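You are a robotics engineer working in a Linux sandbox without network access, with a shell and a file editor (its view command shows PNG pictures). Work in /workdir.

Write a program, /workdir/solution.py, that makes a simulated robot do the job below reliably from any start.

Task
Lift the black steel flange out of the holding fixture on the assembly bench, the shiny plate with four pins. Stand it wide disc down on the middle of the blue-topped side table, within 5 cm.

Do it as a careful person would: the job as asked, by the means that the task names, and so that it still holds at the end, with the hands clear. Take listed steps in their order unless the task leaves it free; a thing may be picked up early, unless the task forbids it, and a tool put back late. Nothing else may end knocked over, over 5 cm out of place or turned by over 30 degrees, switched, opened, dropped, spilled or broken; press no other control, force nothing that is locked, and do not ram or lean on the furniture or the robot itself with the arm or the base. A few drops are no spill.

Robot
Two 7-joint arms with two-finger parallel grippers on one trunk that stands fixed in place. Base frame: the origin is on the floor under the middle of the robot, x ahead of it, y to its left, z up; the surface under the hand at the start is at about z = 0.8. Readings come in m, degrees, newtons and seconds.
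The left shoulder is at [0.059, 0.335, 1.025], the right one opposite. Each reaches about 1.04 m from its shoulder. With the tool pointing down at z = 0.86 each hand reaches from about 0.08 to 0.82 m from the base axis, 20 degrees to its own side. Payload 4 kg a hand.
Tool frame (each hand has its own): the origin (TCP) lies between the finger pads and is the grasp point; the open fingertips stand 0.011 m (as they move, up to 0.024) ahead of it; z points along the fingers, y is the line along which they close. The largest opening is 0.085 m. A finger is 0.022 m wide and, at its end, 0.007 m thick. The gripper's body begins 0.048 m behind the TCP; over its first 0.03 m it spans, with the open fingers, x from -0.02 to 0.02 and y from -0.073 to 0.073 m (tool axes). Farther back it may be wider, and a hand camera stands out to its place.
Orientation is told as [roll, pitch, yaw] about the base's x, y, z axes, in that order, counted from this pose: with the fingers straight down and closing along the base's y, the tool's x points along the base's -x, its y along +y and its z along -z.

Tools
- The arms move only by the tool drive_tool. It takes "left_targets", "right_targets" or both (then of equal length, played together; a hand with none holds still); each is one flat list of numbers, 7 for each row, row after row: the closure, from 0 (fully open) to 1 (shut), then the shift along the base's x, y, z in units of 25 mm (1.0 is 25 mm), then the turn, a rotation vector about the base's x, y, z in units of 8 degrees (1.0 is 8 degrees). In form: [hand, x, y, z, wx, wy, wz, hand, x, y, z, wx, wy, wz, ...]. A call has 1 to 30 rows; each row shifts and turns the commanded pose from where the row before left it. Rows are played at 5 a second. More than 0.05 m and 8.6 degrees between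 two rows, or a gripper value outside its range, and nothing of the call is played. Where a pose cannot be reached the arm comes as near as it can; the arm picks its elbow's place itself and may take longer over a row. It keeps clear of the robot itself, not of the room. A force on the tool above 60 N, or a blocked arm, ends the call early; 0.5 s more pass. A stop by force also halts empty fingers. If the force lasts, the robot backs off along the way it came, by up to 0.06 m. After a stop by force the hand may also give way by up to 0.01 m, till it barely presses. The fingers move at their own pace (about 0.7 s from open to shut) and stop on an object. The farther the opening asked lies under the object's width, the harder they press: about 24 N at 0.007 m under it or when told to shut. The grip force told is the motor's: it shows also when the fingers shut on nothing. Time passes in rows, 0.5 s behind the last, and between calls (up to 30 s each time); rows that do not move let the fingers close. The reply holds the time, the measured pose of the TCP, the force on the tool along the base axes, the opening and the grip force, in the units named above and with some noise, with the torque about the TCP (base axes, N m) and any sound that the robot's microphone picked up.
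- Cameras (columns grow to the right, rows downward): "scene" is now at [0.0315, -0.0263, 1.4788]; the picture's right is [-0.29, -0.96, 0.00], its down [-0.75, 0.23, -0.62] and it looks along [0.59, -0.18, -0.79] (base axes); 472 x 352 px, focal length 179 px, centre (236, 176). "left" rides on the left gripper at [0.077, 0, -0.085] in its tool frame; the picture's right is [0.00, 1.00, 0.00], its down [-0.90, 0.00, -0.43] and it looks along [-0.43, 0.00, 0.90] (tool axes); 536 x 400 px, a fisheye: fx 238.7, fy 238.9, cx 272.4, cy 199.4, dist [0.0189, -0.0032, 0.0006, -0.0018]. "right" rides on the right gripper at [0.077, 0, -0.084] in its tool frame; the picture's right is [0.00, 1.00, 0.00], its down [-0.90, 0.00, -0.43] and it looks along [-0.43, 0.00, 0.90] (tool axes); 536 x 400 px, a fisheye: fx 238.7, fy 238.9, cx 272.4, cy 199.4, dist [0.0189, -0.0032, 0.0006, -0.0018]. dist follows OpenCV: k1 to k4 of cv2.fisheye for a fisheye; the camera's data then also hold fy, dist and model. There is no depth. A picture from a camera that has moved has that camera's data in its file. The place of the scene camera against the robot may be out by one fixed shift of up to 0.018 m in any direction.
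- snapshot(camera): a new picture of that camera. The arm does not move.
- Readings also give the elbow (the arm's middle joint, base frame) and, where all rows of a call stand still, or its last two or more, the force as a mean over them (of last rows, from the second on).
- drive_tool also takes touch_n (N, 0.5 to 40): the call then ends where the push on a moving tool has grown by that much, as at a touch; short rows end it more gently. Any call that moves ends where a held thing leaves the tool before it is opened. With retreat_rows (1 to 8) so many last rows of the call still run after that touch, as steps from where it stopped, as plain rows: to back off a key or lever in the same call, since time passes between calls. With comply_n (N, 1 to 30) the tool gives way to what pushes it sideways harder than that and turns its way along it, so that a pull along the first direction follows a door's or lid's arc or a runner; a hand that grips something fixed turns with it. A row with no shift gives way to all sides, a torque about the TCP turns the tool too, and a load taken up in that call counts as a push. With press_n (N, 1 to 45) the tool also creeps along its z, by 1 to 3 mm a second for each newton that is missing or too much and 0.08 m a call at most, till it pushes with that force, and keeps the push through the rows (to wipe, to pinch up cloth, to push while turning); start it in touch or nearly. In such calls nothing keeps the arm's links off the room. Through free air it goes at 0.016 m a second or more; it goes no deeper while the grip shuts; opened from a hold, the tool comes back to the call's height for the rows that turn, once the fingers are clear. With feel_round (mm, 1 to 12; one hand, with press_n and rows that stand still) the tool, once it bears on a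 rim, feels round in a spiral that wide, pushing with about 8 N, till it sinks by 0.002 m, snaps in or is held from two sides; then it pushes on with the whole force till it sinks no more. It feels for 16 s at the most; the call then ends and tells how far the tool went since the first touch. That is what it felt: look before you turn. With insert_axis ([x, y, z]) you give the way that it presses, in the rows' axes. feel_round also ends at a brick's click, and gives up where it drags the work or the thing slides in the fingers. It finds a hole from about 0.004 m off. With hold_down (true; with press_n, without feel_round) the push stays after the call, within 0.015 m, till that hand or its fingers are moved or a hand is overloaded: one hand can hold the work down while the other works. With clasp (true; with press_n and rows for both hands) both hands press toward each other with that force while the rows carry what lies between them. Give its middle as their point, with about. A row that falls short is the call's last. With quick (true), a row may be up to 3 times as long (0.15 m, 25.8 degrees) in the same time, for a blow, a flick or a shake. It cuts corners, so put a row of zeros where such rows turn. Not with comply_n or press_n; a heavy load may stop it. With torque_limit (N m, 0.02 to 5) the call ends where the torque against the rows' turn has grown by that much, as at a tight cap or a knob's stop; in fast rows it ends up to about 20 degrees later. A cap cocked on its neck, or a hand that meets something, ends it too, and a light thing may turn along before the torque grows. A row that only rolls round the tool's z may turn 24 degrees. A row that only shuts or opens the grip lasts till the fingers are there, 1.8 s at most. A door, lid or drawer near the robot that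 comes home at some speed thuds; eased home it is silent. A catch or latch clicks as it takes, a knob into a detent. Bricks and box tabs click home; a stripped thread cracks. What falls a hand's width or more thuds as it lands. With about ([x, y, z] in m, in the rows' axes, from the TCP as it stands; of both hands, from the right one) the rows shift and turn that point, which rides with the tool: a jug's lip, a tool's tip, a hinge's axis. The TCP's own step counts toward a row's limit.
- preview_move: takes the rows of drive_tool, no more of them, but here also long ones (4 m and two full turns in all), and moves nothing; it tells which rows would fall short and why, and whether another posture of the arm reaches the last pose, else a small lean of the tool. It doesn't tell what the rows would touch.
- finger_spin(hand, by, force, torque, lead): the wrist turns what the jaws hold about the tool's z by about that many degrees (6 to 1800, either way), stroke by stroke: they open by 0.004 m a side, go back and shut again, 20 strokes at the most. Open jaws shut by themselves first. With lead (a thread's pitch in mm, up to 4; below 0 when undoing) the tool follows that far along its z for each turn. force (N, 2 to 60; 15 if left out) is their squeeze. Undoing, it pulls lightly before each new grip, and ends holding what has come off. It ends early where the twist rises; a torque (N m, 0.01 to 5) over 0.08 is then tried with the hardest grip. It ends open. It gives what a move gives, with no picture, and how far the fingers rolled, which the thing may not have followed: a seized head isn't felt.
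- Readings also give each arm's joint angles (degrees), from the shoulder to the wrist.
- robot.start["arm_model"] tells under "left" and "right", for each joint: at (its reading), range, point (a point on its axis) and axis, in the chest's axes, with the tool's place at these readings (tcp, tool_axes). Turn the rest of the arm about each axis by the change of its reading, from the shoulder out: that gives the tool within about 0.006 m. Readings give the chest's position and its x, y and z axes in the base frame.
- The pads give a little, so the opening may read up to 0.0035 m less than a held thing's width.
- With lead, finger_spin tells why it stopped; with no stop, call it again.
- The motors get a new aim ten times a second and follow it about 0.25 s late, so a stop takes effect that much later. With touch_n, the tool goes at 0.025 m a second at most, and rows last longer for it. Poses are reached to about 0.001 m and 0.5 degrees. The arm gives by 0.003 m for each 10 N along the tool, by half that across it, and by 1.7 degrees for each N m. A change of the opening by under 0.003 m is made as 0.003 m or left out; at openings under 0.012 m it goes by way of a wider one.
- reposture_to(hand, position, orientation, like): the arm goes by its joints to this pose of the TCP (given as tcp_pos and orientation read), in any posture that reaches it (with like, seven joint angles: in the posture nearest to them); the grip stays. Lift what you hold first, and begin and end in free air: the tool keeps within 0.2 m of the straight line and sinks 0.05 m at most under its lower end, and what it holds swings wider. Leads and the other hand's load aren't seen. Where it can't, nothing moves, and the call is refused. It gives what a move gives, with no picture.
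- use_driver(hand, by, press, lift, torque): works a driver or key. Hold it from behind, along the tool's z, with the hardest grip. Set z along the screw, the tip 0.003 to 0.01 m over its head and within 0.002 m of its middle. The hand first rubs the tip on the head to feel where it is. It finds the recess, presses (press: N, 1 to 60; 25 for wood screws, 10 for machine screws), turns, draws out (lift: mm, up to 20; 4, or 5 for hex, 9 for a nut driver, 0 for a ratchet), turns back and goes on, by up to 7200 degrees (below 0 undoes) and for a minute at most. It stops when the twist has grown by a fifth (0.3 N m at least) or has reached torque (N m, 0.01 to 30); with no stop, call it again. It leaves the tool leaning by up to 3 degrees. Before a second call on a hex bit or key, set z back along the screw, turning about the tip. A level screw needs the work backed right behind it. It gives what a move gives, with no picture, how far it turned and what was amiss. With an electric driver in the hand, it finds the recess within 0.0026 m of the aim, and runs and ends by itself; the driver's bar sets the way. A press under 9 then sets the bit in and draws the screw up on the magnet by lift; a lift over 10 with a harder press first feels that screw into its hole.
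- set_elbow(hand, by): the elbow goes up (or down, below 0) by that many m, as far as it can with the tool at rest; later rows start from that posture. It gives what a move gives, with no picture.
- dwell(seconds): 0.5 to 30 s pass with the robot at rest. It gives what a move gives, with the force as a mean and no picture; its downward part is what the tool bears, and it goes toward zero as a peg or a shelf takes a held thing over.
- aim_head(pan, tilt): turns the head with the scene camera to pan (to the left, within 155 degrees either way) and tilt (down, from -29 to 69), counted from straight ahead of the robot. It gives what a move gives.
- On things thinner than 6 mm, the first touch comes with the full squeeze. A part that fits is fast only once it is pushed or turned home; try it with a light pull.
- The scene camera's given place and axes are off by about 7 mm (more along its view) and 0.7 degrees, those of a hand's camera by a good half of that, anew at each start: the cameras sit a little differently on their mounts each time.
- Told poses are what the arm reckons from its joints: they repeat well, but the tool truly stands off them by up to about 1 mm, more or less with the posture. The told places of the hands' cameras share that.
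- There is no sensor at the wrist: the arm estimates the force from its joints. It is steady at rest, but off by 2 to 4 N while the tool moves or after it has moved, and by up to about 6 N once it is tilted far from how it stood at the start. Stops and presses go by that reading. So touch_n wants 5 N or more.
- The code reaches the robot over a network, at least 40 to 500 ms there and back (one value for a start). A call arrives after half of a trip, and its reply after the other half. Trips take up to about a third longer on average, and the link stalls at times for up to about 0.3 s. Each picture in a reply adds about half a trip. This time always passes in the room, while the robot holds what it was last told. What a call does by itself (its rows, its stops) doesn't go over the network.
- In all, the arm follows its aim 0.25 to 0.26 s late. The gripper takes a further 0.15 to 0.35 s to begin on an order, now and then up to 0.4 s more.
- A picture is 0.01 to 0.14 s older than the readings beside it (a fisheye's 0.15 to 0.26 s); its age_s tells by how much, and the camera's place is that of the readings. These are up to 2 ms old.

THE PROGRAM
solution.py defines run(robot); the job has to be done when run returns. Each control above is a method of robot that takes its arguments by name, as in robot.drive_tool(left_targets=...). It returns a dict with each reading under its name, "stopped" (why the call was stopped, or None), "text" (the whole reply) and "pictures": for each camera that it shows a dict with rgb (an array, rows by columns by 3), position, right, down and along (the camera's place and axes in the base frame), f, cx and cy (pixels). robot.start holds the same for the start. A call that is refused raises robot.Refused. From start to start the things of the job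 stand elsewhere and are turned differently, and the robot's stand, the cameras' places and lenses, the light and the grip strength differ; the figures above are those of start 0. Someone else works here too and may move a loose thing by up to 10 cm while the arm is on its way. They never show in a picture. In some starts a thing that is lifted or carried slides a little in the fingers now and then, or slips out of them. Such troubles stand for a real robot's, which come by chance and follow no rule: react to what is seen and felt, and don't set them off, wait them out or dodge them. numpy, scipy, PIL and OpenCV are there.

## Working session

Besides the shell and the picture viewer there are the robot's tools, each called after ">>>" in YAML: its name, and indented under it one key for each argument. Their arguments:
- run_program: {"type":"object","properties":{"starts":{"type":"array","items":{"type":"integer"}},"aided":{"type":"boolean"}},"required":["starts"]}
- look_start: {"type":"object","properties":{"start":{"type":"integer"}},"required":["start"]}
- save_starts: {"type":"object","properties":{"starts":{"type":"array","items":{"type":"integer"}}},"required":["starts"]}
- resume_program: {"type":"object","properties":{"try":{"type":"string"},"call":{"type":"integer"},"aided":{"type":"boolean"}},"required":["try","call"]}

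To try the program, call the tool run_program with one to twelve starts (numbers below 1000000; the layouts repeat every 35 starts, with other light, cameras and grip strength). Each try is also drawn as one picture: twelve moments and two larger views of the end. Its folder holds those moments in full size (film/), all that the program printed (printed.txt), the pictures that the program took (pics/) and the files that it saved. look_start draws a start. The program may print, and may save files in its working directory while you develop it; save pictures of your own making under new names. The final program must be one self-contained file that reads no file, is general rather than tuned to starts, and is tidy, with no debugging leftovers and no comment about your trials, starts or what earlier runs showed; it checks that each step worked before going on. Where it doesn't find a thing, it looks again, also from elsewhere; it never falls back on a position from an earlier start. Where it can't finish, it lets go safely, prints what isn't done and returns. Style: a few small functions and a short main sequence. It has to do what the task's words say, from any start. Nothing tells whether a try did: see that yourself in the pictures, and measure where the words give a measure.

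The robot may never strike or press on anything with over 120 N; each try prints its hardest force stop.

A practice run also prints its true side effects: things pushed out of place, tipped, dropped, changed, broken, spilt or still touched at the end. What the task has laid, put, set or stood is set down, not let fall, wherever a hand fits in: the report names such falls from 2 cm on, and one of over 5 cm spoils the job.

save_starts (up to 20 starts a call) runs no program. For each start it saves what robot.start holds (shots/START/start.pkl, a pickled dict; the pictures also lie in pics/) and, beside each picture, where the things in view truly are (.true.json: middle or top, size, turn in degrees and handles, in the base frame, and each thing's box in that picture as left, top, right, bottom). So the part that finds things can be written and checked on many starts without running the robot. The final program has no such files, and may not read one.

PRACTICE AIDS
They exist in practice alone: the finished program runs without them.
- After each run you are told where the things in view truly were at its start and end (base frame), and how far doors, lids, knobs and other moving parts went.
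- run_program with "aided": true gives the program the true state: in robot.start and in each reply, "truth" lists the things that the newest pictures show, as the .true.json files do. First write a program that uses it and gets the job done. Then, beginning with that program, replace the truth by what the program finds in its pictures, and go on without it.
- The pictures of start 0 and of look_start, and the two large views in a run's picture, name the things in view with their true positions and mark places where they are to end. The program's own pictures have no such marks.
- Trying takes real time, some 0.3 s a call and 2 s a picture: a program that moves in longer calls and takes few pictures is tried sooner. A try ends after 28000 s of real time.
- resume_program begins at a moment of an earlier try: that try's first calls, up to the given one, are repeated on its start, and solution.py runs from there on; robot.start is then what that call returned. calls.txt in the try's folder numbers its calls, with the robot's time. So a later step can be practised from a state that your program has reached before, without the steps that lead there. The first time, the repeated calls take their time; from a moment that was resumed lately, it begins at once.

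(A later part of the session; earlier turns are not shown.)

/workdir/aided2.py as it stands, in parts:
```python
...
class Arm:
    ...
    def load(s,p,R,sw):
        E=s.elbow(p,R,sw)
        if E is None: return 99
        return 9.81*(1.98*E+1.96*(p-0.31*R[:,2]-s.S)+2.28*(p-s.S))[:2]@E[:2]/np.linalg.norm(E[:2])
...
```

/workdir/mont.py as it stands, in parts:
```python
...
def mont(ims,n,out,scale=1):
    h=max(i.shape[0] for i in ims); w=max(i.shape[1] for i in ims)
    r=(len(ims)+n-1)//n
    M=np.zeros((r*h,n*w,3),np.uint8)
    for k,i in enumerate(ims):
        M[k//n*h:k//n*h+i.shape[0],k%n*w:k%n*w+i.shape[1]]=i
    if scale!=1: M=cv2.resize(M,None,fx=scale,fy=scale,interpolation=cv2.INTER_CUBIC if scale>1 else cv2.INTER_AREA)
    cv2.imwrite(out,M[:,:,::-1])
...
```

```bash
cd /workdir; cat > lg.py <<'E'
import sys,re
for l in open(sys.argv[1]):
    l=l.strip()
    if l.startswith('plan'): print(re.sub(r'\s+',' ',l)); continue
    if l.split(' ')[0] not in sys.argv[2].split(','): continue
    b=re.findall(r'\[[^\]]*\]',l); m=re.search(r'\] ([\d.]+) ([\d.]+) \[',l)
    if len(b)<5: continue
    print(l[:l.index('[')].replace('stopped in row','stop').replace('the force on the tool changed by as much as was asked','touch')[:75],b[1],b[2].split(',')[2][:-1],m.group(1),b[4],l[l.index(b[4])+len(b[4]):][:100])
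E
for s in 3 5 7 8; do echo == $s; python3 lg.py runs/008_start$s/printed.txt look1,lift0,centre,lift,carry,lower,lost | head -14; done; grep -h -a plan runs/008_start{0,1,9,12}/printed.txt | sed -n '1p;3p;5p;7p'
```

```text
== 3
look1 l 17.3   [0.67, 0.3055, 1.1104]  -0.2 0.0853 [0.79, 0.3, 0.902]  0
plan [4.92710e+00 1.29600e+00 2.50000e+01 4.30000e-02 7.00000e+01 3.28485e+01
lift0 l 32.6   [0.7901, 0.3, 0.9286]  -15.0 0.0481 [0.79, 0.3, 0.918]  0
centre l 34.7   [0.7941, 0.3002, 0.9305]  -14.2 0.0481 [0.794, 0.3, 0.92]  0
lift l 38.0   [0.7948, 0.3001, 1.0311]  -13.9 0.0481 [0.794, 0.3, 1.013]  0
carry l 44.5   [0.5202, -0.2304, 1.0312]  -13.2 0.0467 [0.519, -0.229, 1.006]  1
lower l 47.8   [0.5213, -0.2298, 0.8786]  -15.1 0.0467 [0.52, -0.229, 0.853]  1
look1 r 60.8   [0.4598, -0.2408, 1.0406]  -1.5 0.0853 [0.519, -0.229, 0.832]  0
plan [ 1.5 12.1197 15. 0.043 10. 21.2441 1. ]
lift0 r 72.1   [0.5188, -0.2293, 0.8605]  -14.1 0.0464 [0.519, -0.229, 0.85]  0
carry r 74.2 stop 6 (right hand): the held thing left the tool; the command [0.6233, -0.3318, 0.8631]  -0.9 0.0 [0.573, -0.304, 0.832]  0
lost r 77.2   [0.6231, -0.3322, 0.9433]  -1.9 0.0847 [0.573, -0.304, 0.832]  0
look1 r 79.4   [0.5126, -0.3062, 1.0394]  -0.2 0.0847 [0.573, -0.304, 0.832]  0
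plan [ 1.5 2.5448 15. 0.043 10. 23.656 1. ]
== 5
look1 r 20.3   [0.5218, -0.3972, 1.1094]  0.0 0.0853 [0.581, -0.405, 0.902]  0
plan [ 1.50000e+00 -7.61760e+00 1.50000e+01 4.30000e-02 1.00000e+01
lost r 29.4   [0.5808, -0.4048, 1.065]  -0.3 0.0853 [0.59, -0.434, 0.902]  0
look1 r 31.8   [0.5304, -0.4235, 1.1103]  -0.9 0.0853 [0.59, -0.434, 0.902]  0
plan [ 1.52420e+00 -1.05339e+01 1.50000e+01 4.30000e-02 1.00000e+01
lift0 r 46.0   [0.5903, -0.4337, 0.9312]  -13.3 0.0475 [0.589, -0.434, 0.92]  3
centre r 48.1   [0.5893, -0.422, 0.9301]  -12.2 0.0475 [0.589, -0.422, 0.919]  3
lift r 51.6   [0.5896, -0.4213, 1.0308]  -14.5 0.0475 [0.589, -0.422, 1.02]  3
carry r 58.1   [0.5587, 0.111, 1.0313]  -13.0 0.0475 [0.559, 0.11, 1.02]  3
lower r 61.2   [0.5583, 0.111, 0.8787]  -12.4 0.0475 [0.558, 0.11, 0.868]  3
look1 l 77.9   [0.5048, 0.1364, 1.0418]  0.8 0.0853 [0.56, 0.111, 0.832]  0
plan [ 1.5 -24.1952 15. 0.043 10. 25.6156 1. ]
lift0 l 92.4   [0.5599, 0.111, 0.8624]  -13.4 0.0481 [0.56, 0.111, 0.85]  0
carry l 96.8   [0.7201, 0.2706, 0.8624]  -11.5 0.0481 [0.72, 0.271, 0.85]  0
== 7
look1 l 17.8   [0.6893, 0.2927, 1.1097]  -1.1 0.0851 [0.809, 0.285, 0.902]  0
plan [ 6.78430e+00 -1.18400e+01 2.70000e+01 5.80000e-02 7.00000e+01
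lift0 l 34.1   [0.8096, 0.2851, 0.9467]  -14.2 0.0465 [0.81, 0.285, 0.92]  2
centre l 36.0   [0.809, 0.2726, 0.9462]  -13.4 0.0465 [0.81, 0.273, 0.92]  2
lift l 39.4   [0.8094, 0.2725, 1.0463]  -13.7 0.0465 [0.81, 0.272, 1.02]  2
carry l 45.8   [0.4789, -0.2606, 1.0464]  -13.9 0.0465 [0.479, -0.261, 1.02]  2
lower l 49.4   [0.4782, -0.2603, 0.8929]  -13.6 0.0465 [0.478, -0.261, 0.866]  2
look1 r 64.7   [0.4177, -0.2711, 1.0399]  0.5 0.0851 [0.478, -0.261, 0.832]  0
plan [ 1.5 10.1023 15. 0.043 10. 18.904 1. ]
lift0 r 77.1   [0.4778, -0.2607, 0.8612]  -14.6 0.0465 [0.478, -0.261, 0.849]  0
carry r 81.1   [0.66, -0.4193, 0.861]  -13.5 0.0465 [0.66, -0.42, 0.849]  1
== 8
look1 l 17.6   [0.7203, 0.3471, 1.1107]  -0.9 0.0853 [0.84, 0.35, 0.902]  0
plan [ 8.51400e+00 -1.48158e+01 3.90000e+01 5.80000e-02 7.00000e+01
lift0 l 31.5   [0.8407, 0.3494, 0.9494]  2.3 0.0455 [0.845, 0.349, 0.902]  0
centre l 32.6   [0.8422, 0.3498, 0.9491]  6.1 0.0452 [0.847, 0.349, 0.902]  0
lift l 34.3 stop 6 (left hand): the held thing left the tool; the commanded [0.8434, 0.3493, 0.9919]  -0.2 0.0348 [0.85, 0.349, 0.902]  0
lost l 37.5   [0.8432, 0.349, 1.0715]  2.3 0.0853 [0.85, 0.349, 0.902]  0
look1 l 39.3   [0.7294, 0.3469, 1.1099]  3.0 0.0853 [0.85, 0.349, 0.902]  0
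plan [ 7.39500e+00 -1.09029e+01 4.30000e+01 5.10000e-02 7.00000e+01
lift0 l 51.6   [0.8497, 0.3496, 0.9398]  -12.0 0.0467 [0.85, 0.35, 0.92]  0
centre l 52.6   [0.8496, 0.3495, 0.9396]  -12.3 0.0467 [0.85, 0.35, 0.92]  0
lift l 55.8   [0.8505, 0.3489, 1.0396]  -11.1 0.0467 [0.851, 0.349, 1.02]  0
carry l 61.6   [0.6107, -0.2212, 1.0397]  -10.0 0.0467 [0.611, -0.221, 1.02]  0
lower l 63.0 stop 4 (left hand): the held thing left the tool; the commande [0.6105, -0.2215, 0.98]  3.8 0.0315 [0.614, -0.22, 0.832]  0 [('heard', 'thud')]
lost l 66.8   [0.6102, -0.2209, 1.0576]  1.1 0.0853 [0.614, -0.22, 0.832]  0
plan [ 1.50000e+00 -3.40230e+00  1.50000e+01  4.30000e-02  1.00000e+01
plan [ 5.40670e+00 -2.63040e+00  2.70000e+01  4.30000e-02  7.00000e+01
plan [ 1.50000e+00 -2.58466e+01  1.50000e+01  4.30000e-02  1.00000e+01
plan [4.02150e+00 2.62010e+00 2.70000e+01 4.30000e-02 7.00000e+01 3.27827e+01
```

```bash
cd /workdir; python3 -c "
import pickle,mont,cv2
ims=[]
for s,tags in ((0,['look1','look2']),(5,['look1','look2']),(7,['look1','look2']),(8,['look1','closed']),(9,['look1','look2']),(12,['look1','look2'])):
    L=pickle.load(open(f'runs/008_start{s}/log.pkl','rb'))
    for t in tags:
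        e=[e for e in L if e['tag']==t][0]
        i=e['pic']['rgb'].copy(); cv2.putText(i,f'{s} '+e['tag'],(5,20),0,.7,(255,0,0),2); ims.append(i)
mont.mont(ims,4,'v/a.png',0.9)
"
```

```text
(no output)
```

View /workdir/v/a.png

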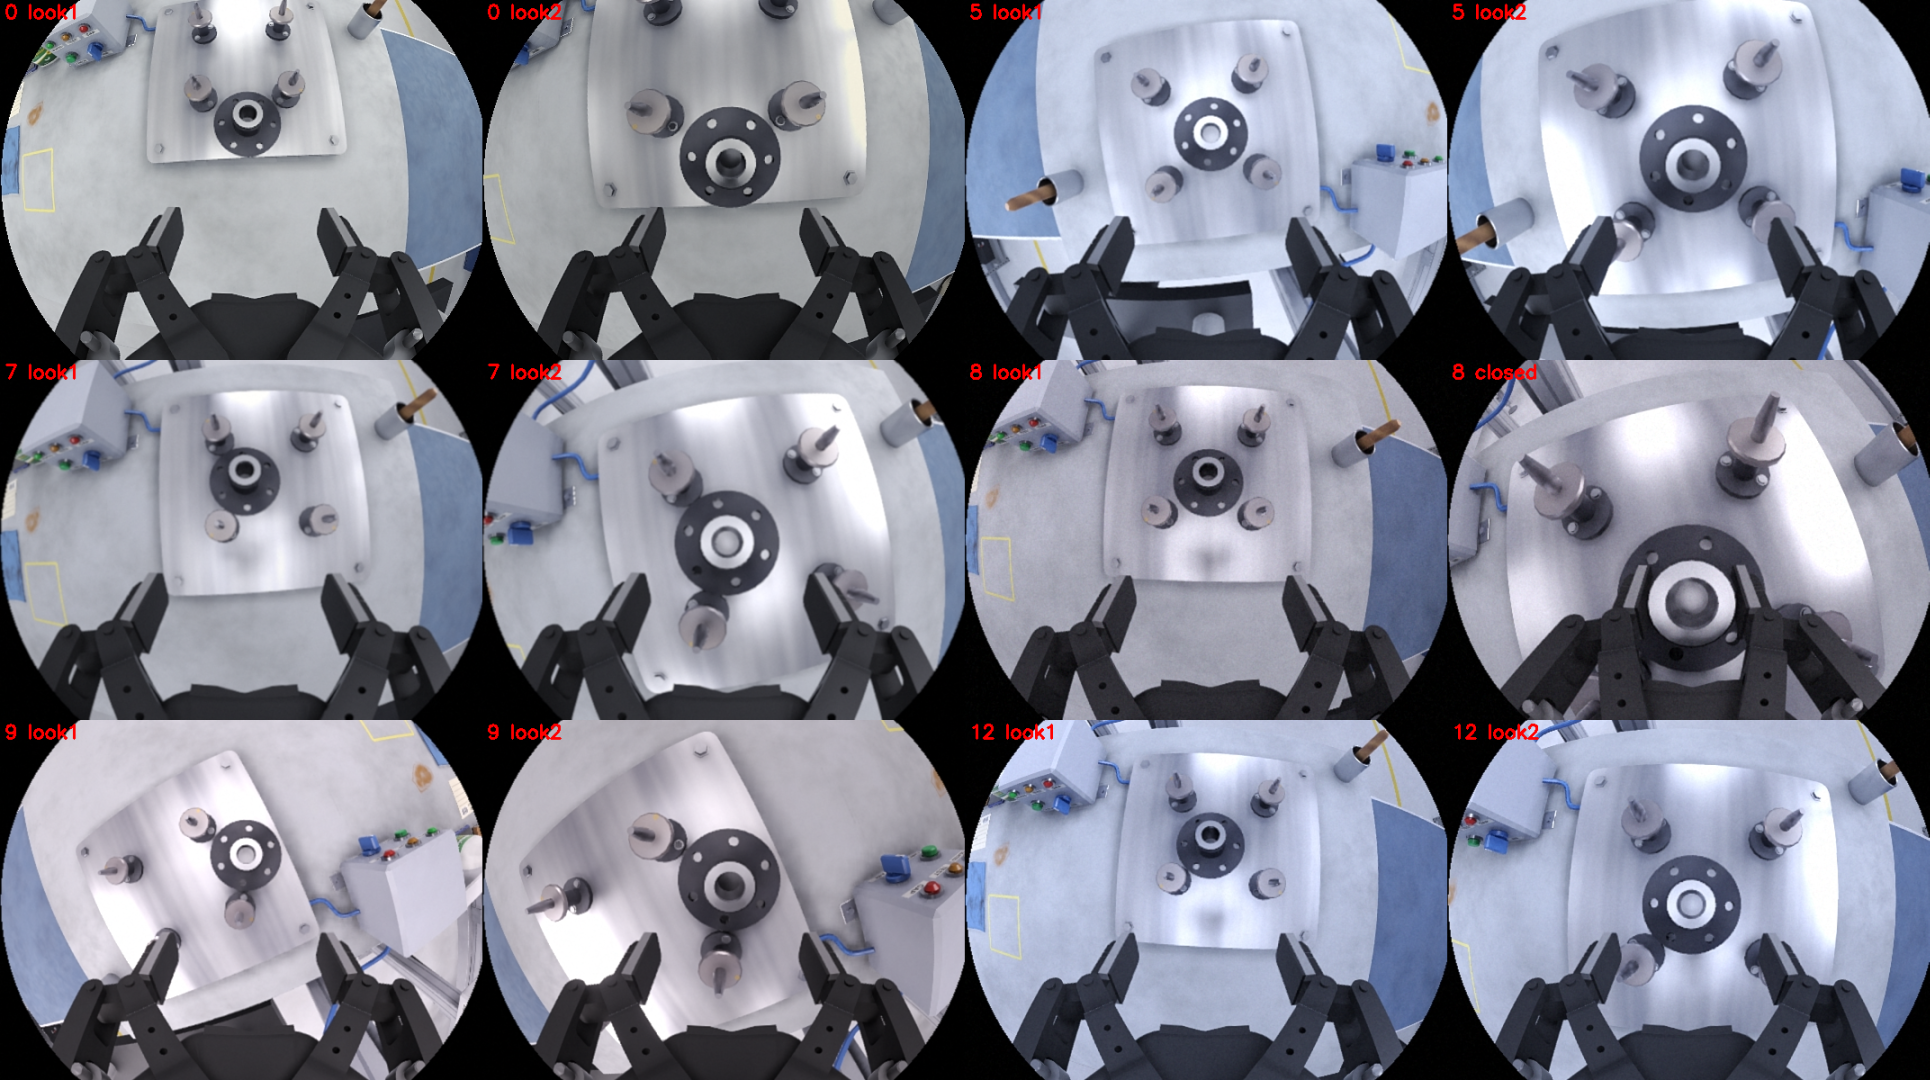

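```bash
cd /workdir; cat > see.py <<'E'
import cv2
import numpy as np

UP = np.array([0.0, 0.0, 1.0])
DISC_R, DISC_H, HUB_R, HUB_H, BORE_R = 0.055, 0.012, 0.025, 0.065, 0.0125
POST_PITCH, FOOT_R, FOOT_H, COLLAR_R, COLLAR_H, PIN_H = 0.14, 0.023, 0.007, 0.022, 0.048, 0.091
TABLE_Z = 0.8


def unit(v):
    return v / np.linalg.norm(v, axis=-1, keepdims=True)


def heading(deg):
    a = np.radians(deg)
    return np.stack([np.cos(a), np.sin(a), 0 * a], -1)


class View:
    """One picture, read at points of the base frame."""

    def __init__(self, pic):
        self.pic, self.eye = pic, np.asarray(pic["position"])
        self.axes = np.array([pic["right"], pic["down"], pic["along"]]).T
        rgb = cv2.GaussianBlur(pic["rgb"].astype(np.float32), (0, 0), 0.7)
        self.log = np.log(rgb + 10)
        self.light = np.ascontiguousarray(self.log[..., 2])

    def pixels(self, points):
        x, y, z = np.moveaxis(((points - self.eye) @ self.axes).astype(np.float32), -1, 0)
        if self.pic.get("model") == "fisheye":
            r = np.hypot(x, y) + 1e-9
            t = np.arctan2(r, z)
            s = t * np.polyval(np.float32([*self.pic["dist"][::-1], 1]), t * t) / r
            s[t > 1.08] = 1e6
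        else:
            s = 1 / np.maximum(z, 1e-6)
        return self.pic["cx"] + self.pic["f"] * x * s, self.pic["cy"] + self.pic.get("fy", self.pic["f"]) * y * s

    def read(self, image, points):
        u, v = (np.float32(a).reshape(len(a), -1) for a in self.pixels(points))
        out = cv2.remap(image, u, v, cv2.INTER_LINEAR, borderValue=np.nan)
        return out.reshape(points.shape[:-1])

    def step(self, centre, rays, radius, gap):
        """Brightness just outside a circle less that just inside it."""
        out, inside = (self.read(self.light, centre + (radius + g) * rays) for g in (gap, -gap))
        return np.nan_to_num(out - inside)


def axis_of(poses):
    lean = poses[..., 3:]
    angle = np.linalg.norm(lean, axis=-1, keepdims=True)
    return np.concatenate([lean * np.sinc(angle / np.pi), np.cos(angle)], -1)


def flange_score(view, poses, gap):
    foot, axis = poses[:, None, :3], axis_of(poses)[:, None]
    a = np.linspace(0, 2 * np.pi, 32, endpoint=False)[:, None]
    u = unit(np.cross(axis, [1.0, 0.01, 0.0]))
    rays = np.cos(a) * u + np.sin(a) * np.cross(axis, u)
    far = np.sum(rays * (view.eye - foot), -1, keepdims=True) < DISC_R
    rim = np.clip(view.step(foot + far * DISC_H * axis, rays, DISC_R, gap), -0.2, 0.1 + 100 * gap if 0 else 0.5).mean(1)
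    rays = rays[:, ::2]
    ring = np.clip(-view.step(foot + (HUB_H - 0.004) * axis, rays, HUB_R, gap), -0.2, 0.6).mean(1)
    bore = np.minimum(abs(view.step(foot + HUB_H * axis, rays, BORE_R, gap)), 0.5).mean(1)
    return 2 * rim + 0.7 * ring + 0.4 * bore


def refine(score, start, spread, gaps=(0.006, 0.005, 0.004, 0.003, 0.003, 0.002, 0.002, 0.0015, 0.0015, 0.0015), n=1200):
    rng = np.random.default_rng(0)
    best = start
    for gap in gaps:
        pool = best[rng.integers(len(best), size=n)] + rng.normal(size=(n, best.shape[1])) * spread
        pool = np.vstack([best, pool])
        s = score(pool, gap)
        order = np.argsort(-s)[:30]
        best, spread = pool[order], spread * 0.68
    return best[:10].mean(0), s[order[0]]


def grid(centre, half, step):
    g = np.arange(-half, half + step / 2, step)
    return np.stack(np.meshgrid(centre[0] + g, centre[1] + g, indexing="ij"), -1)


def find_flange(view, near, half, heights=(0.8, 0.835, 0.87), lean=0.1):
    xy = grid(near, half, 0.006).reshape(-1, 2)
    poses = np.array([[*p, z, 0, 0] for z in heights for p in xy])
    s = np.concatenate([flange_score(view, c, 0.006) for c in np.array_split(poses, len(poses) // 5000 + 1)])
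    return refine(lambda p, g: flange_score(view, p, g), poses[np.argsort(-s)[:30]], np.array([0.004, 0.004, 0.012, lean, lean]))
E
cat > ev1.py <<'E'
import pickle,glob,sys,time
from see import *
np.set_printoptions(precision=1,suppress=True,linewidth=170)
for d in sorted(glob.glob('runs/008_*')):
    L=pickle.load(open(d+'/log.pkl','rb')); n=0
    for e in L:
        if e['tag'] not in('look1','look2','hover','end'): continue
        n+=1
        if n>6: break
        f=np.array(e['truth']['dark drive flange']['centre'])-UP*0.032
        t=time.time(); p,s=find_flange(View(e['pic']),f+[0.021,-0.013,0],0.1)
        hub=p[:3]+axis_of(p)*0.045-f-UP*0.045
        print(d[-7:],e['tag'],e['cam'][0],'foot',(p[:3]-f)*1000,'hub',hub*1000,'lean',np.degrees(p[3:]),round(s,2),round(time.time()-t,1))
E
python3 ev1.py
```

```text
_start0 look1 l foot [ 4.  -2.1 -9.7] hub [ 3.4 -3.4 -9.7] lean [-0.8 -1.6] 1.19 0.2
_start0 look2 l foot [ 2.5 -1.  -6.8] hub [-0.7 -1.3 -6.9] lean [-4.2 -0.5] 1.24 0.2
_start0 hover l foot [ 2.3 -0.5 -9.2] hub [ 3.   0.4 -9.2] lean [0.9 1.2] 1.26 0.2
_start0 look1 r foot [ -0.5  -4.2 -12.5] hub [  1.1  -0.9 -12.6] lean [2.  4.1] 0.79 0.2
_start0 look2 r foot [ -3.6  -4.8 -13. ] hub [ -1.2  -1.9 -13.1] lean [3.1 3.8] 0.91 0.2
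_start0 hover r foot [ 1.8 -0.1  6.2] hub [ 2.9 -0.1  6.2] lean [ 1.4 -0. ] 0.86 0.2
_start1 look1 l foot [ 3.9 -0.4  0.2] hub [4.8 1.  0.2] lean [1.2 1.8] 1.24 0.3
_start1 look2 l foot [ 2.6 -1.2 -2. ] hub [ 4.5 -0.8 -2.1] lean [2.4 0.6] 1.19 0.2
_start1 hover l foot [ 2.3 -1.   0.7] hub [-1.2 -1.8  0.6] lean [-4.4 -1. ] 1.17 0.2
_start1 look1 r foot [  5.2  -4.4 -21.2] hub [  1.7  -2.6 -21.3] lean [-4.4  2.3] 0.87 0.2
_start1 look2 r foot [-0.4 -1.5  4.4] hub [-2.  -0.1  4.4] lean [-2.1  1.9] 0.84 0.2
_start1 hover r foot [ 0.8 -2.3  2.3] hub [ 2.2 -2.7  2.3] lean [ 1.8 -0.4] 0.91 0.2
start12 look1 l foot [ 0.1  0.5 -3.7] hub [-0.1  1.7 -3.7] lean [-0.3  1.5] 1.14 0.2
start12 look2 l foot [ 0.5  1.1 -5.2] hub [ 2.4  0.8 -5.2] lean [ 2.5 -0.4] 1.18 0.2
start12 hover l foot [ 0.5  1.5 -2.8] hub [-2.9  0.5 -2.9] lean [-4.3 -1.2] 1.13 0.2
start12 look1 r foot [ -7.1  -7.2 -24.8] hub [ -4.1  -2.9 -25.1] lean [3.8 5.5] 0.79 0.2
start12 look2 r foot [-10.2  -5.6 -17.4] hub [ -7.2  -2.7 -17.6] lean [3.8 3.8] 0.89 0.2
start12 hover r foot [-13.6  -6.  -16.8] hub [-11.7  -3.4 -16.9] lean [2.3 3.2] 0.91 0.2
_start3 look1 l foot [ 0.2 -0.1 -2.5] hub [-0.2 -1.4 -2.5] lean [-0.6 -1.7] 1.23 0.2
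_start3 look2 l foot [ 0.  -0.6 -3.3] hub [ 2.2  0.  -3.4] lean [2.7 0.7] 1.2 0.2
_start3 hover l foot [-0.7 -1.2 -1.5] hub [-3.1 -2.6 -1.6] lean [-3.  -1.7] 1.06 0.2
_start3 look1 r foot [  5.3  -3.1 -27.1] hub [  4.3   2.1 -27.4] lean [-1.3  6.6] 0.72 0.2
_start3 look2 r foot [ -0.3  -4.8 -19.7] hub [ -0.5  -0.1 -19.9] lean [-0.3  6. ] 0.83 0.2
_start3 hover r foot [ -6.4  -3.  -20.1] hub [ -6.2   0.5 -20.2] lean [0.3 4.4] 0.79 0.2
_start5 look1 r foot [ 2.  -1.7  7.3] hub [ 3.7 -1.1  7.2] lean [2.1 0.7] 1.17 0.2
_start5 look2 r foot [ 2.5 -1.3  8. ] hub [ 4.  -0.9  7.9] lean [1.9 0.4] 1.21 0.2
_start5 hover r foot [ 1.8 -0.8  7. ] hub [2.5 0.6 7. ] lean [0.8 1.8] 1.17 0.2
_start5 look1 r foot [ 1.9 -1.2  5.3] hub [ 3.5 -0.6  5.3] lean [2.  0.6] 1.05 0.2
_start5 look2 r foot [ 1.7 -1.   8. ] hub [ 3.  -1.1  8. ] lean [ 1.6 -0.1] 1.07 0.2
_start5 hover r foot [ 1.6 -0.4  7.6] hub [3.2 0.2 7.5] lean [1.9 0.8] 1.25 0.2
_start7 look1 l foot [4.8 1.8 8.2] hub [4.1 0.5 8.2] lean [-0.8 -1.7] 1.14 0.2
_start7 look2 l foot [4.5 1.8 7.6] hub [3.9 2.9 7.5] lean [-0.7  1.4] 1.13 0.2
_start7 hover l foot [ 4.   1.7 11.2] hub [ 2.9  4.9 11. ] lean [-1.4  4.1] 1.16 0.2
_start7 look1 r foot [  3.1  -3.3 -21. ] hub [  0.9   1.  -21.3] lean [-2.8  5.4] 0.87 0.2
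_start7 look2 r foot [ -3.7  -3.2 -13.4] hub [ -3.    0.6 -13.6] lean [0.9 4.9] 0.91 0.2
_start7 hover r foot [0.2 2.2 4.4] hub [1.1 1.9 4.4] lean [ 1.2 -0.3] 0.9 0.2
_start8 look1 l foot [3.8 1.7 4.6] hub [3.4 2.8 4.6] lean [-0.4  1.4] 1.29 0.2
_start8 look2 l foot [0.6 0.8 2.8] hub [-0.9  1.1  2.7] lean [-1.9  0.3] 1.16 0.2
_start8 hover l foot [ 1.6 -0.8  1. ] hub [ 2.6 -1.3  1. ] lean [ 1.3 -0.5] 1.03 0.2
_start8 look1 l foot [2.  0.6 1.5] hub [ 2.  -1.1  1.5] lean [-0.  -2.2] 1.29 0.2
_start8 look2 l foot [0.5 1.7 2.2] hub [-1.3  2.   2.1] lean [-2.3  0.3] 1.18 0.2
_start8 hover l foot [ 1.1 -0.3  1.5] hub [ 2.9 -0.4  1.4] lean [ 2.2 -0.2] 1.18 0.2
_start9 look1 r foot [-1.5 -1.2 -8.6] hub [ 0.2 -1.3 -8.7] lean [ 2.1 -0.1] 1.1 0.2
_start9 look2 r foot [-1.5 -1.4 -6.9] hub [ 0.7 -0.8 -7. ] lean [2.8 0.8] 1.1 0.2
_start9 hover r foot [-1.  -1.7 -5.5] hub [-0.8 -3.  -5.5] lean [ 0.3 -1.6] 1.2 0.2
_start9 look1 l foot [ -6.    4.9 -36. ] hub [ -1.7   1.1 -36.3] lean [ 5.5 -4.8] 0.94 0.2
_start9 look2 l foot [ -9.7   2.9 -31.9] hub [ -5.6   1.  -32.2] lean [ 5.2 -2.4] 0.96 0.2
_start9 hover l foot [-12.1   3.4 -29.6] hub [ -9.7   2.2 -29.6] lean [ 3.2 -1.4] 0.94 0.2
```

```bash
cd /workdir; cat > ov.py <<'E'
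import pickle,mont,cv2,numpy as np
from see import *
def crop(e,circles=(),size=380,half=0.075,f=None,axis=UP):
    v=View(e['pic']); 
    if f is None: f=np.array(e['truth']['dark drive flange']['centre'])-UP*0.032
    u,w=v.pixels((f+axis*0.025)[None]); r=half/np.linalg.norm(f+axis*0.025-v.eye)*240; s=size/2/r
    M=np.array([[s,0,size/2-s*u[0]],[0,s,size/2-s*w[0]]])
    im=cv2.warpAffine(e['pic']['rgb'],M,(size,size),flags=cv2.INTER_CUBIC)
    a=unit(np.cross(axis,[1,0.01,0])); b=np.cross(axis,a); t=np.radians(np.arange(0,360,15))[:,None]
    for rr,h in circles:
        U,W=v.pixels(f+axis*h+rr*(np.cos(t)*a+np.sin(t)*b))
        for x,y in zip(U,W): cv2.circle(im,(int(s*x+M[0,2]),int(s*y+M[1,2])),1,(255,0,0),-1)
    return im
if __name__=='__main__':
    ims=[]
    for s in (9,3):
        L=[e for e in pickle.load(open(f'runs/008_start{s}/log.pkl','rb')) if e['tag'] in('look1','look2','hover')]
        ims+=[crop(e,[(0.055,0.012),(0.025,0.061)]) for e in (L[0],L[1],L[3],L[4],L[5])]
    mont.mont(ims,5,'v/a.png')
E
python3 ov.py
```

```text
(no output)
```

View /workdir/v/a.png

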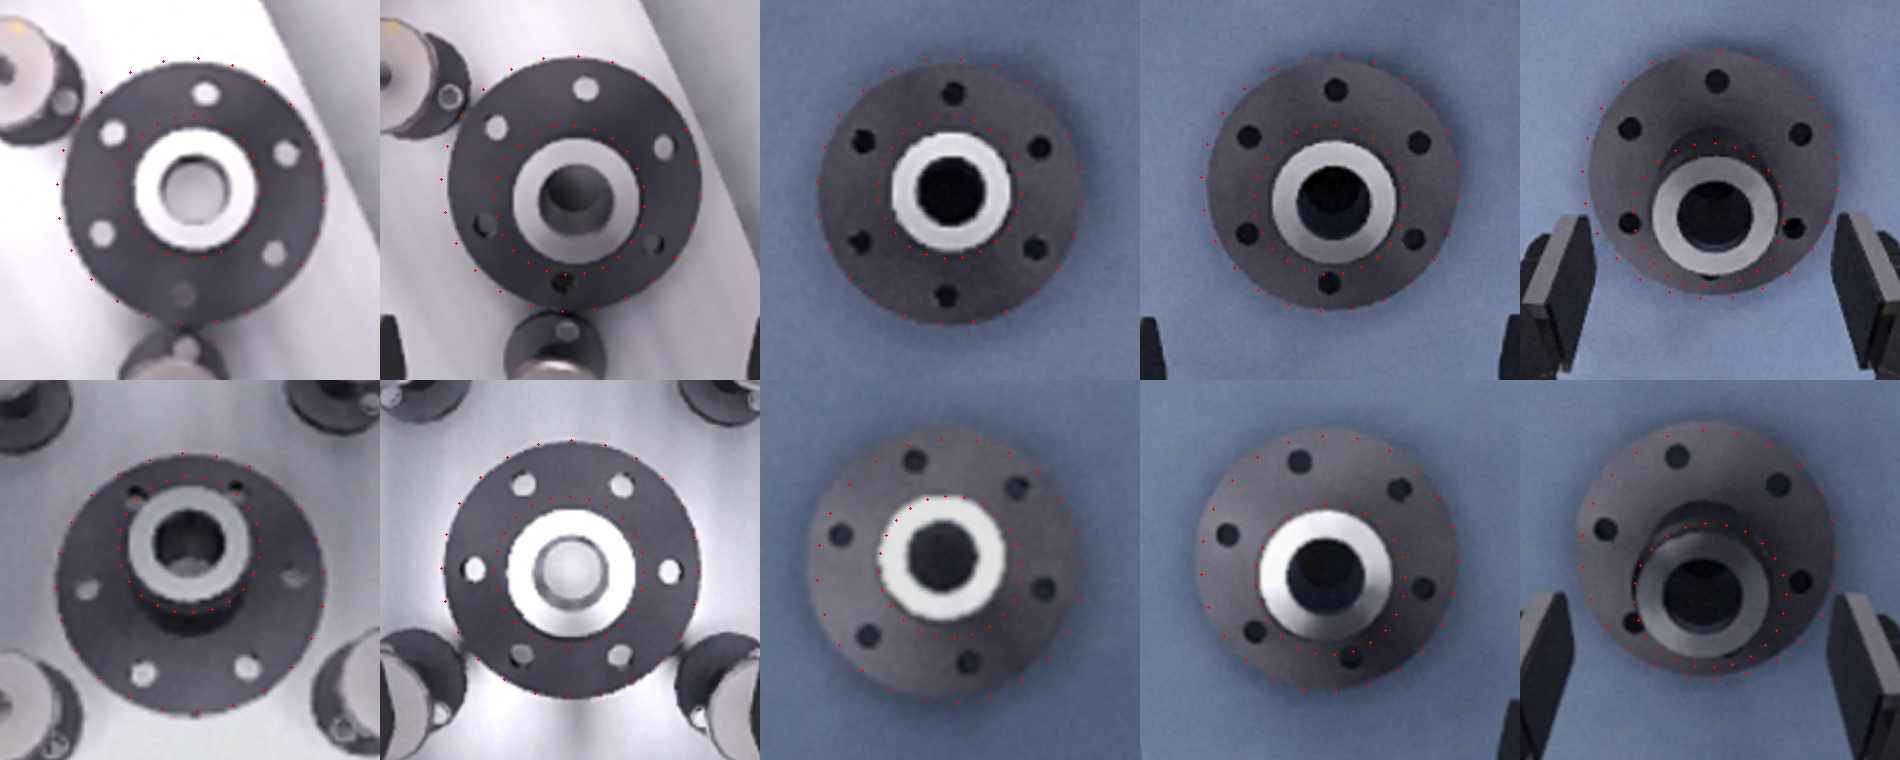

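```bash
cd /workdir; cat > fing.py <<'E'
import pickle,mont,cv2,numpy as np
from see import *
from scipy.spatial.transform import Rotation as Rot
def pose(r,h): return np.array(r[h+'_tcp_pos']), Rot.from_euler('xyz',r[h+'_orientation'],degrees=True).as_matrix()@np.diag([-1.,1,-1])
if __name__=='__main__':
  ims=[]
  for s,k in ((3,1),(9,1),(5,0)):
    e=pickle.load(open(f'runs/008_start{s}/log.pkl','rb'))[k]; p,R=pose(e['r'],e['cam']); v=View(e['pic']); w=e['r'][e['cam']+'_width']/2
    print(w,(v.eye-p)@R)
    for sg,u0 in ((-1,140),(1,335)):
        sc=6; M=np.array([[sc,0,-sc*u0],[0,sc,-sc*220.]])
        im=cv2.warpAffine(e['pic']['rgb'],M,(450,620),flags=cv2.INTER_CUBIC); im=(255*(im/255.)**0.6).astype(np.uint8)
        P=np.array([[x,sg*y,z] for x in(-0.011,0.011) for y in (w,w+0.007) for z in (0.011,-0.026)])
        for x,y in zip(*v.pixels(p+P@R.T)): cv2.circle(im,(int(sc*x+M[0,2]),int(sc*y+M[1,2])),3,(255,0,0),-1)
        ims.append(im)
  mont.mont(ims[:4],4,'v/a.png')
E
python3 fing.py
```

```text
0.04265 [ 0.07649733  0.0009695  -0.0843594 ]
0.0426 [ 0.07602026  0.00082921 -0.08396668]
0.04265 [ 0.07626909  0.00151843 -0.08489982]
```

View /workdir/v/a.png

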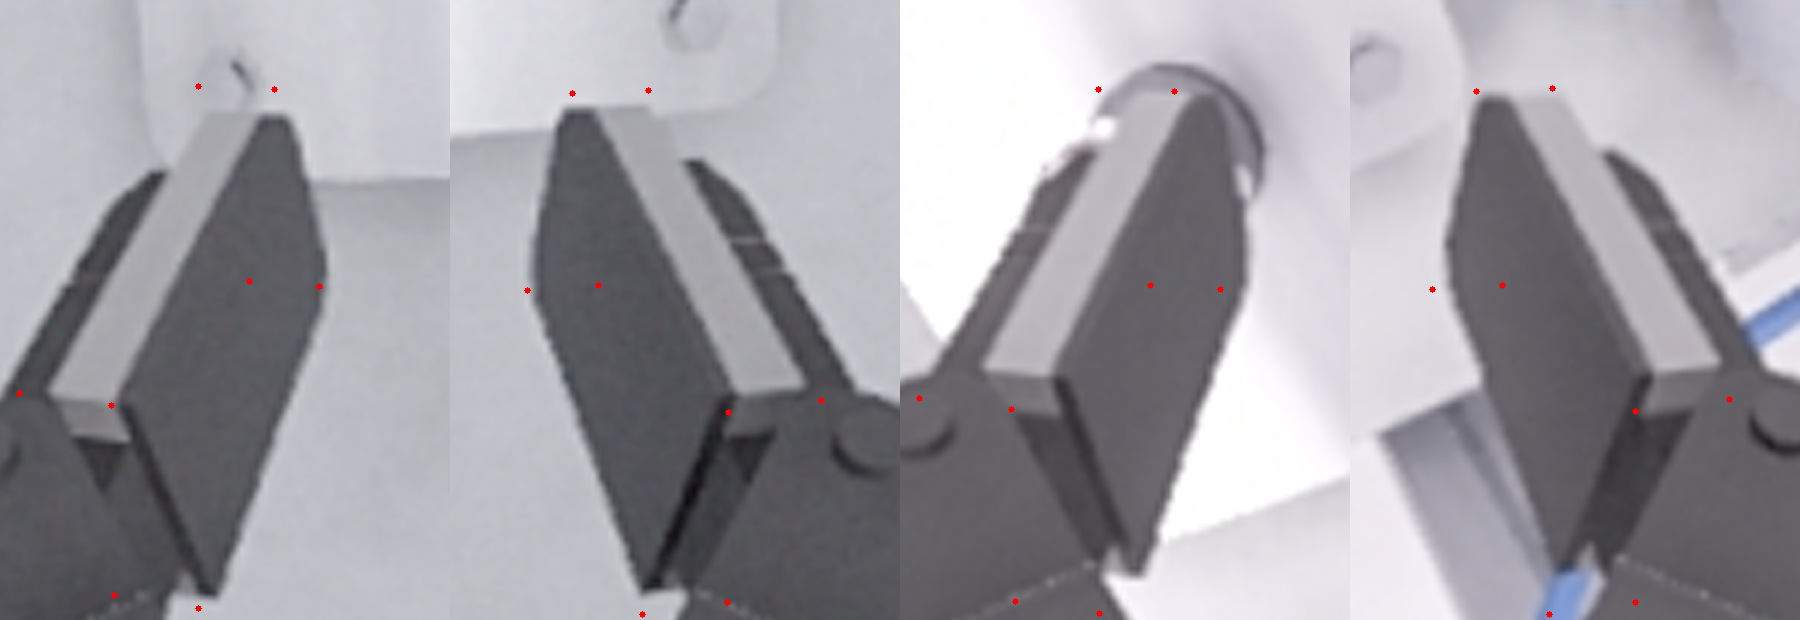

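```bash
cd /workdir; cat > see.py <<'E'
import cv2
import numpy as np
from scipy.spatial.transform import Rotation

UP = np.array([0.0, 0.0, 1.0])
TABLE_Z = 0.8
DISC_R, DISC_H, HUB_R, HUB_H, RING_R, BORE_R = 0.055, 0.012, 0.025, 0.065, 0.0215, 0.0125
POST_PITCH, FOOT_R, FOOT_H, COLLAR_R, COLLAR_H, PIN_H = 0.14, 0.023, 0.007, 0.022, 0.048, 0.091
BRUSH_TOP = 0.165


def norm(v):
    return np.linalg.norm(v, axis=-1)


def unit(v):
    return v / norm(v)[..., None]


def heading(degrees):
    a = np.radians(degrees)
    return np.stack([np.cos(a), np.sin(a), 0 * a], -1)


def grid(centre, half, step):
    """Square of points round centre, at its height."""
    g = np.arange(-half, half + step / 2, step)
    return centre + np.stack(np.meshgrid(g, g, [0.0], indexing="ij"), -1)[:, :, 0]


class View:
    """A picture that is read at points of the base frame; nan where they are out of sight."""

    def __init__(self, picture, shift=0.0):
        self.cam, self.eye = picture, picture["position"] + shift
        self.axes = np.array([picture["right"], picture["down"], picture["along"]]).T
        log = np.log(cv2.GaussianBlur(picture["rgb"].astype(np.float32), (0, 0), 0.7) + 10)
        blue, light = log[..., 2] - log[..., 0], log[..., 1]
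        grey = light > np.percentile(light, 70)
        self.blue = blue - np.median(blue[grey])
        self.light = light - np.median(light[grey])
        self.ground = self.light + 1.5 * self.blue

    def pixels(self, points):
        x, y, z = np.moveaxis(np.float32((points - self.eye) @ self.axes), -1, 0)
        cam = self.cam
        if cam.get("model") == "fisheye":
            r = np.hypot(x, y) + 1e-9
            t = np.arctan2(r, z)
            s = np.where(t < 1.08, t * np.polyval(np.float32([*cam["dist"][::-1], 1]), t * t), 9) / r
        else:
            s = 1 / np.maximum(z, 1e-3)
        return cam["cx"] + cam["f"] * x * s, cam["cy"] + cam.get("fy", cam["f"]) * y * s

    def read(self, image, points):
        u, v = (np.float32(a).reshape(len(a), -1) for a in self.pixels(points))
        return cv2.remap(image, u, v, cv2.INTER_LINEAR, borderValue=np.nan).reshape(points.shape[:-1])

    def edge(self, image, points, outward):
        """How much brighter it is outside an edge than inside, from -1 to 1."""
        step = self.read(image, points + outward) - self.read(image, points - outward)
        return np.nan_to_num(step / (abs(step) + 0.4))


def refine(score, seeds, spread, gap=0.005, fine=0.001):
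    """Best parameters near the seeds, by a random search that narrows; and their score."""
    rng, best = np.random.default_rng(0), np.atleast_2d(seeds)
    for k, g in enumerate(np.geomspace(gap, fine, 12)):
        pool = best[rng.integers(len(best), size=1200)]
        pool = np.vstack([best, pool + rng.normal(size=pool.shape) * spread * 0.72 ** k])
        best = pool[np.argsort(-score(pool, g))[:30]]
    return best[0], score(best[:1], 0.002)[0]


def camera_shift(picture, tcp, axes, width):
    """Mounting error of a hand camera in tool axes, from the outline of the open finger pads."""
    view, points, outward = View(picture), [], []
    for y in (-width / 2, width / 2):
        for z in np.linspace(-0.022, 0.006, 8):
            points += [(-0.011, y, z), (0.011, y, z)]
            outward += [(-1, 0, 0), (1, 0, 0)]
        for x in np.linspace(-0.006, 0.006, 5):
            points.append((x, y, 0.011))
            outward.append((0, 0, 1))
    points, outward = tcp + np.array(points) @ axes.T, np.array(outward) @ axes.T
    shift, score = refine(lambda d, g: view.edge(view.light, points - (d @ axes.T)[:, None], g * outward).mean(1),
                          np.zeros(3), 0.005, 0.003, 0.0007)
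    return shift, score


def axis_of(poses):
    """A flange pose is the middle of its foot and the lean of its axis toward x and y (rad)."""
    angle = norm(poses[..., 3:])[..., None]
    return np.concatenate([poses[..., 3:] * np.sinc(angle / np.pi), np.cos(angle)], -1)


def flange_score(view, poses, gap, parts=False):
    foot, axis = poses[:, None, :3], axis_of(poses)[:, None]
    a = np.linspace(0, 2 * np.pi, 32, endpoint=False)[:, None]
    across = unit(np.cross(axis, [1.0, 0.01, 0.0]))
    rays = np.cos(a) * across + np.sin(a) * np.cross(axis, across)
    far_side = np.sum(rays * (view.eye - foot), -1, keepdims=True) < DISC_R
    rim = view.edge(view.ground, foot + far_side * DISC_H * axis + DISC_R * rays, gap * rays).mean(1)
    rays, top = rays[:, ::2], foot + HUB_H * axis
    ring = view.edge(view.light, top + RING_R * rays, -gap * rays).mean(1)
    bore = abs(view.edge(view.light, top + BORE_R * rays, gap * rays)).mean(1)
    if parts: return rim, ring, bore
    return 0.6 * rim + 0.25 * ring + 0.15 * bore


def scan(score, candidates):
    return np.concatenate([score(c) for c in np.array_split(candidates, len(candidates) // 5000 + 1)])


def find_flange(view, near, half, heights=(0.8, 0.835, 0.87), lean=0.1):
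    poses = np.vstack([grid(np.r_[near[:2], z], half, 0.006).reshape(-1, 3) for z in heights])
    poses = np.c_[poses, np.zeros((len(poses), 2))]
    s = scan(lambda p: flange_score(view, p, 0.006), poses)
    return refine(lambda p, g: flange_score(view, p, g), poses[np.argsort(-s)[:30]], np.array([0.004, 0.004, 0.012, lean, lean]))


def post_score(view, feet, gap):
    rays = heading(np.arange(0, 360, 20))
    foot = view.edge(view.light, feet[:, None] + FOOT_H * UP + FOOT_R * rays, gap * rays)
    collar = view.edge(view.light, feet[:, None] + COLLAR_H * UP + COLLAR_R * rays, gap * rays)
    return (foot.mean(1) + abs(collar).mean(1)) / 2


def posts_of(poses):
    return poses[..., None, :3] + POST_PITCH / np.sqrt(2) * heading(poses[..., 3:] + np.arange(45, 360, 90))


def find_posts(view, near):
    def score(poses, gap):
        return post_score(view, posts_of(poses).reshape(-1, 3), gap).reshape(-1, 4).mean(1)
    poses = np.array([[*p, yaw] for p in grid(near, 0.2, 0.008).reshape(-1, 3) for yaw in range(0, 90, 6)])
    s = scan(lambda p: score(p, 0.006), poses)
    pose, s = refine(score, poses[np.argsort(-s)[:30]], np.array([0.004, 0.004, 0.01, 3]))
    return pose, s


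def find_table(view):
    step = 0.005
    points = grid(np.array([0.7, 0.0, TABLE_Z]), 1.0, step)
    blue, light = view.read(view.blue, points), view.read(view.light, points)
    mask = cv2.morphologyEx(np.uint8((blue > 0.22) & (light > -1.1)), cv2.MORPH_OPEN, np.ones((5, 5)))
    count, labels, stats, _ = cv2.connectedComponentsWithStats(mask)
    out = []
    for k in 1 + np.argsort(-stats[1:, cv2.CC_STAT_AREA])[:2]:
        centre, size, yaw = cv2.minAreaRect(np.float32(points[labels == k][:, :2]))
        out.append((centre, size, yaw, stats[k, 4] * step ** 2, np.median(blue[labels == k]), np.median(light[labels == k])))
    return out
E
cat > ev1.py <<'E'
import pickle,glob,sys,time
from see import *
from fing import pose
np.set_printoptions(precision=1,suppress=True,linewidth=170)
E=[]
for d in sorted(glob.glob('runs/008_*')):
    L=pickle.load(open(d+'/log.pkl','rb')); n=0; st=pickle.load(open(f'shots/{d.split("start")[1]}/start.pkl','rb'))
    sh={h:camera_shift(st['pictures'][h],*pose(st,h),st[h+'_width']) for h in('left','right')}
    seen=set()
    for e in L:
        if e['tag'] not in('look1','look2','hover'): continue
        h=e['cam']
        if (h,e['tag']) in seen: continue
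        seen.add((h,e['tag']))
        f=np.array(e['truth']['dark drive flange']['centre'])-UP*0.0325
        tcp,R=pose(e['r'],h); s2=camera_shift(e['pic'],tcp,R,e['r'][h+'_width'])
        v=View(e['pic'],R@sh[h][0])
        p,s=find_flange(v,f+[0.021,-0.013,0],0.1)
        hub=p[:3]+axis_of(p)*0.045-f-UP*0.045
        E.append(np.r_[hub@R,hub,p[3:]])
        if e['tag']=='look2': print(d[-7:],e['tag'],h[0],'shift',sh[h][0]*1000,round(sh[h][1],2),s2[0]*1000,'hub',hub*1000,'lean',np.degrees(p[3:]),round(s,2))
E=np.array(E); print(E.mean(0)*1000,E.std(0)*1000,abs(E).max(0)*1000)
E
python3 ev1.py
```

```text
_start0 look2 l shift [-1.5 -4.3 -8.8] 0.67 [-0.5 -0.9 -9. ] hub [-0.4  3.7  2. ] lean [ 0.2 -0.2] 0.66
_start0 look2 r shift [-4.  -1.9  4.5] 0.69 [-4.7 -0.2  5.1] hub [-1.1  0.9  1.9] lean [0.1 0.3] 0.6
_start1 look2 l shift [-5.7 -2.7  0.2] 0.69 [-3.5 -0.   0.3] hub [-2.7  2.1 -3.2] lean [-0.3 -0.1] 0.64
_start1 look2 r shift [-2.6 -2.9  2.8] 0.68 [-2.1 -1.2  2.5] hub [-2.5  0.7  0.3] lean [ 0.2 -0.4] 0.62
start12 look2 l shift [-1.5  1.7 -3.7] 0.65 [ 0.8  2.4 -4.3] hub [-3.  -1.  -0.9] lean [-0.3  0.1] 0.62
start12 look2 r shift [-0.3 -0.2  5.2] 0.66 [0.7 0.4 4.6] hub [-1.7  0.   0.8] lean [0.  0.2] 0.57
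_start3 look2 l shift [-1.1  1.5 -1.8] 0.63 [ 0.6 -0.4 -1.9] hub [-2.  -2.1  0.5] lean [-0.2  0.1] 0.63
_start3 look2 r shift [-4.5  3.6  1.3] 0.67 [-3.1  2.4  1.3] hub [-0.9 -2.   1.2] lean [-0.1 -0.3] 0.55
_start5 look2 r shift [-5.8  1.3  7.7] 0.62 [-5.5 -0.6  7.5] hub [-1.2 -1.6  0.2] lean [0.2 0.4] 0.62
_start5 look2 l shift [-1.7  5.   2. ] 0.71 [-1.5  2.6  1.4] hub [-2.3 -1.8  0.7] lean [-0.2  0.1] 0.63
_start7 look2 l shift [-7.4 -1.   7.6] 0.65 [-7.8  2.4  7. ] hub [0.9 3.3 0.4] lean [-0.4 -0.3] 0.62
_start7 look2 r shift [-1.2  0.7  3.8] 0.69 [-2.   1.7  3.8] hub [0.1 1.5 1.3] lean [-0.1  0.3] 0.61
_start8 look2 l shift [-3.6  1.7  3.5] 0.68 [-4.1 -0.3  3.2] hub [-0.6 -0.6 -0.7] lean [-0.5 -0.2] 0.61
_start8 look2 r shift [ 0.  -3.5  3.1] 0.66 [ 0.6 -4.4  3.6] hub [-2.  -1.5  0.7] lean [ 1.1 -0.2] 0.59
_start9 look2 r shift [-1.6 -0.8 -3.9] 0.7 [-0.3 -2.  -3.7] hub [-2.8  0.1 -0.7] lean [ 0.3 -0.2] 0.62
_start9 look2 l shift [ 0.3  0.7 -7.6] 0.7 [ 2.3 -2.2 -7.4] hub [-3.2 -0.7  0.5] lean [-0.1 -0.3] 0.61
[-1.3  0.  -1.2 -1.6  0.1  0.7  0.2 -2.3] [1.2 1.9 1.5 1.2 1.8 1.6 7.1 5.2] [ 3.9  3.7  5.8  3.5  3.8  5.8 22.  16.3]
```

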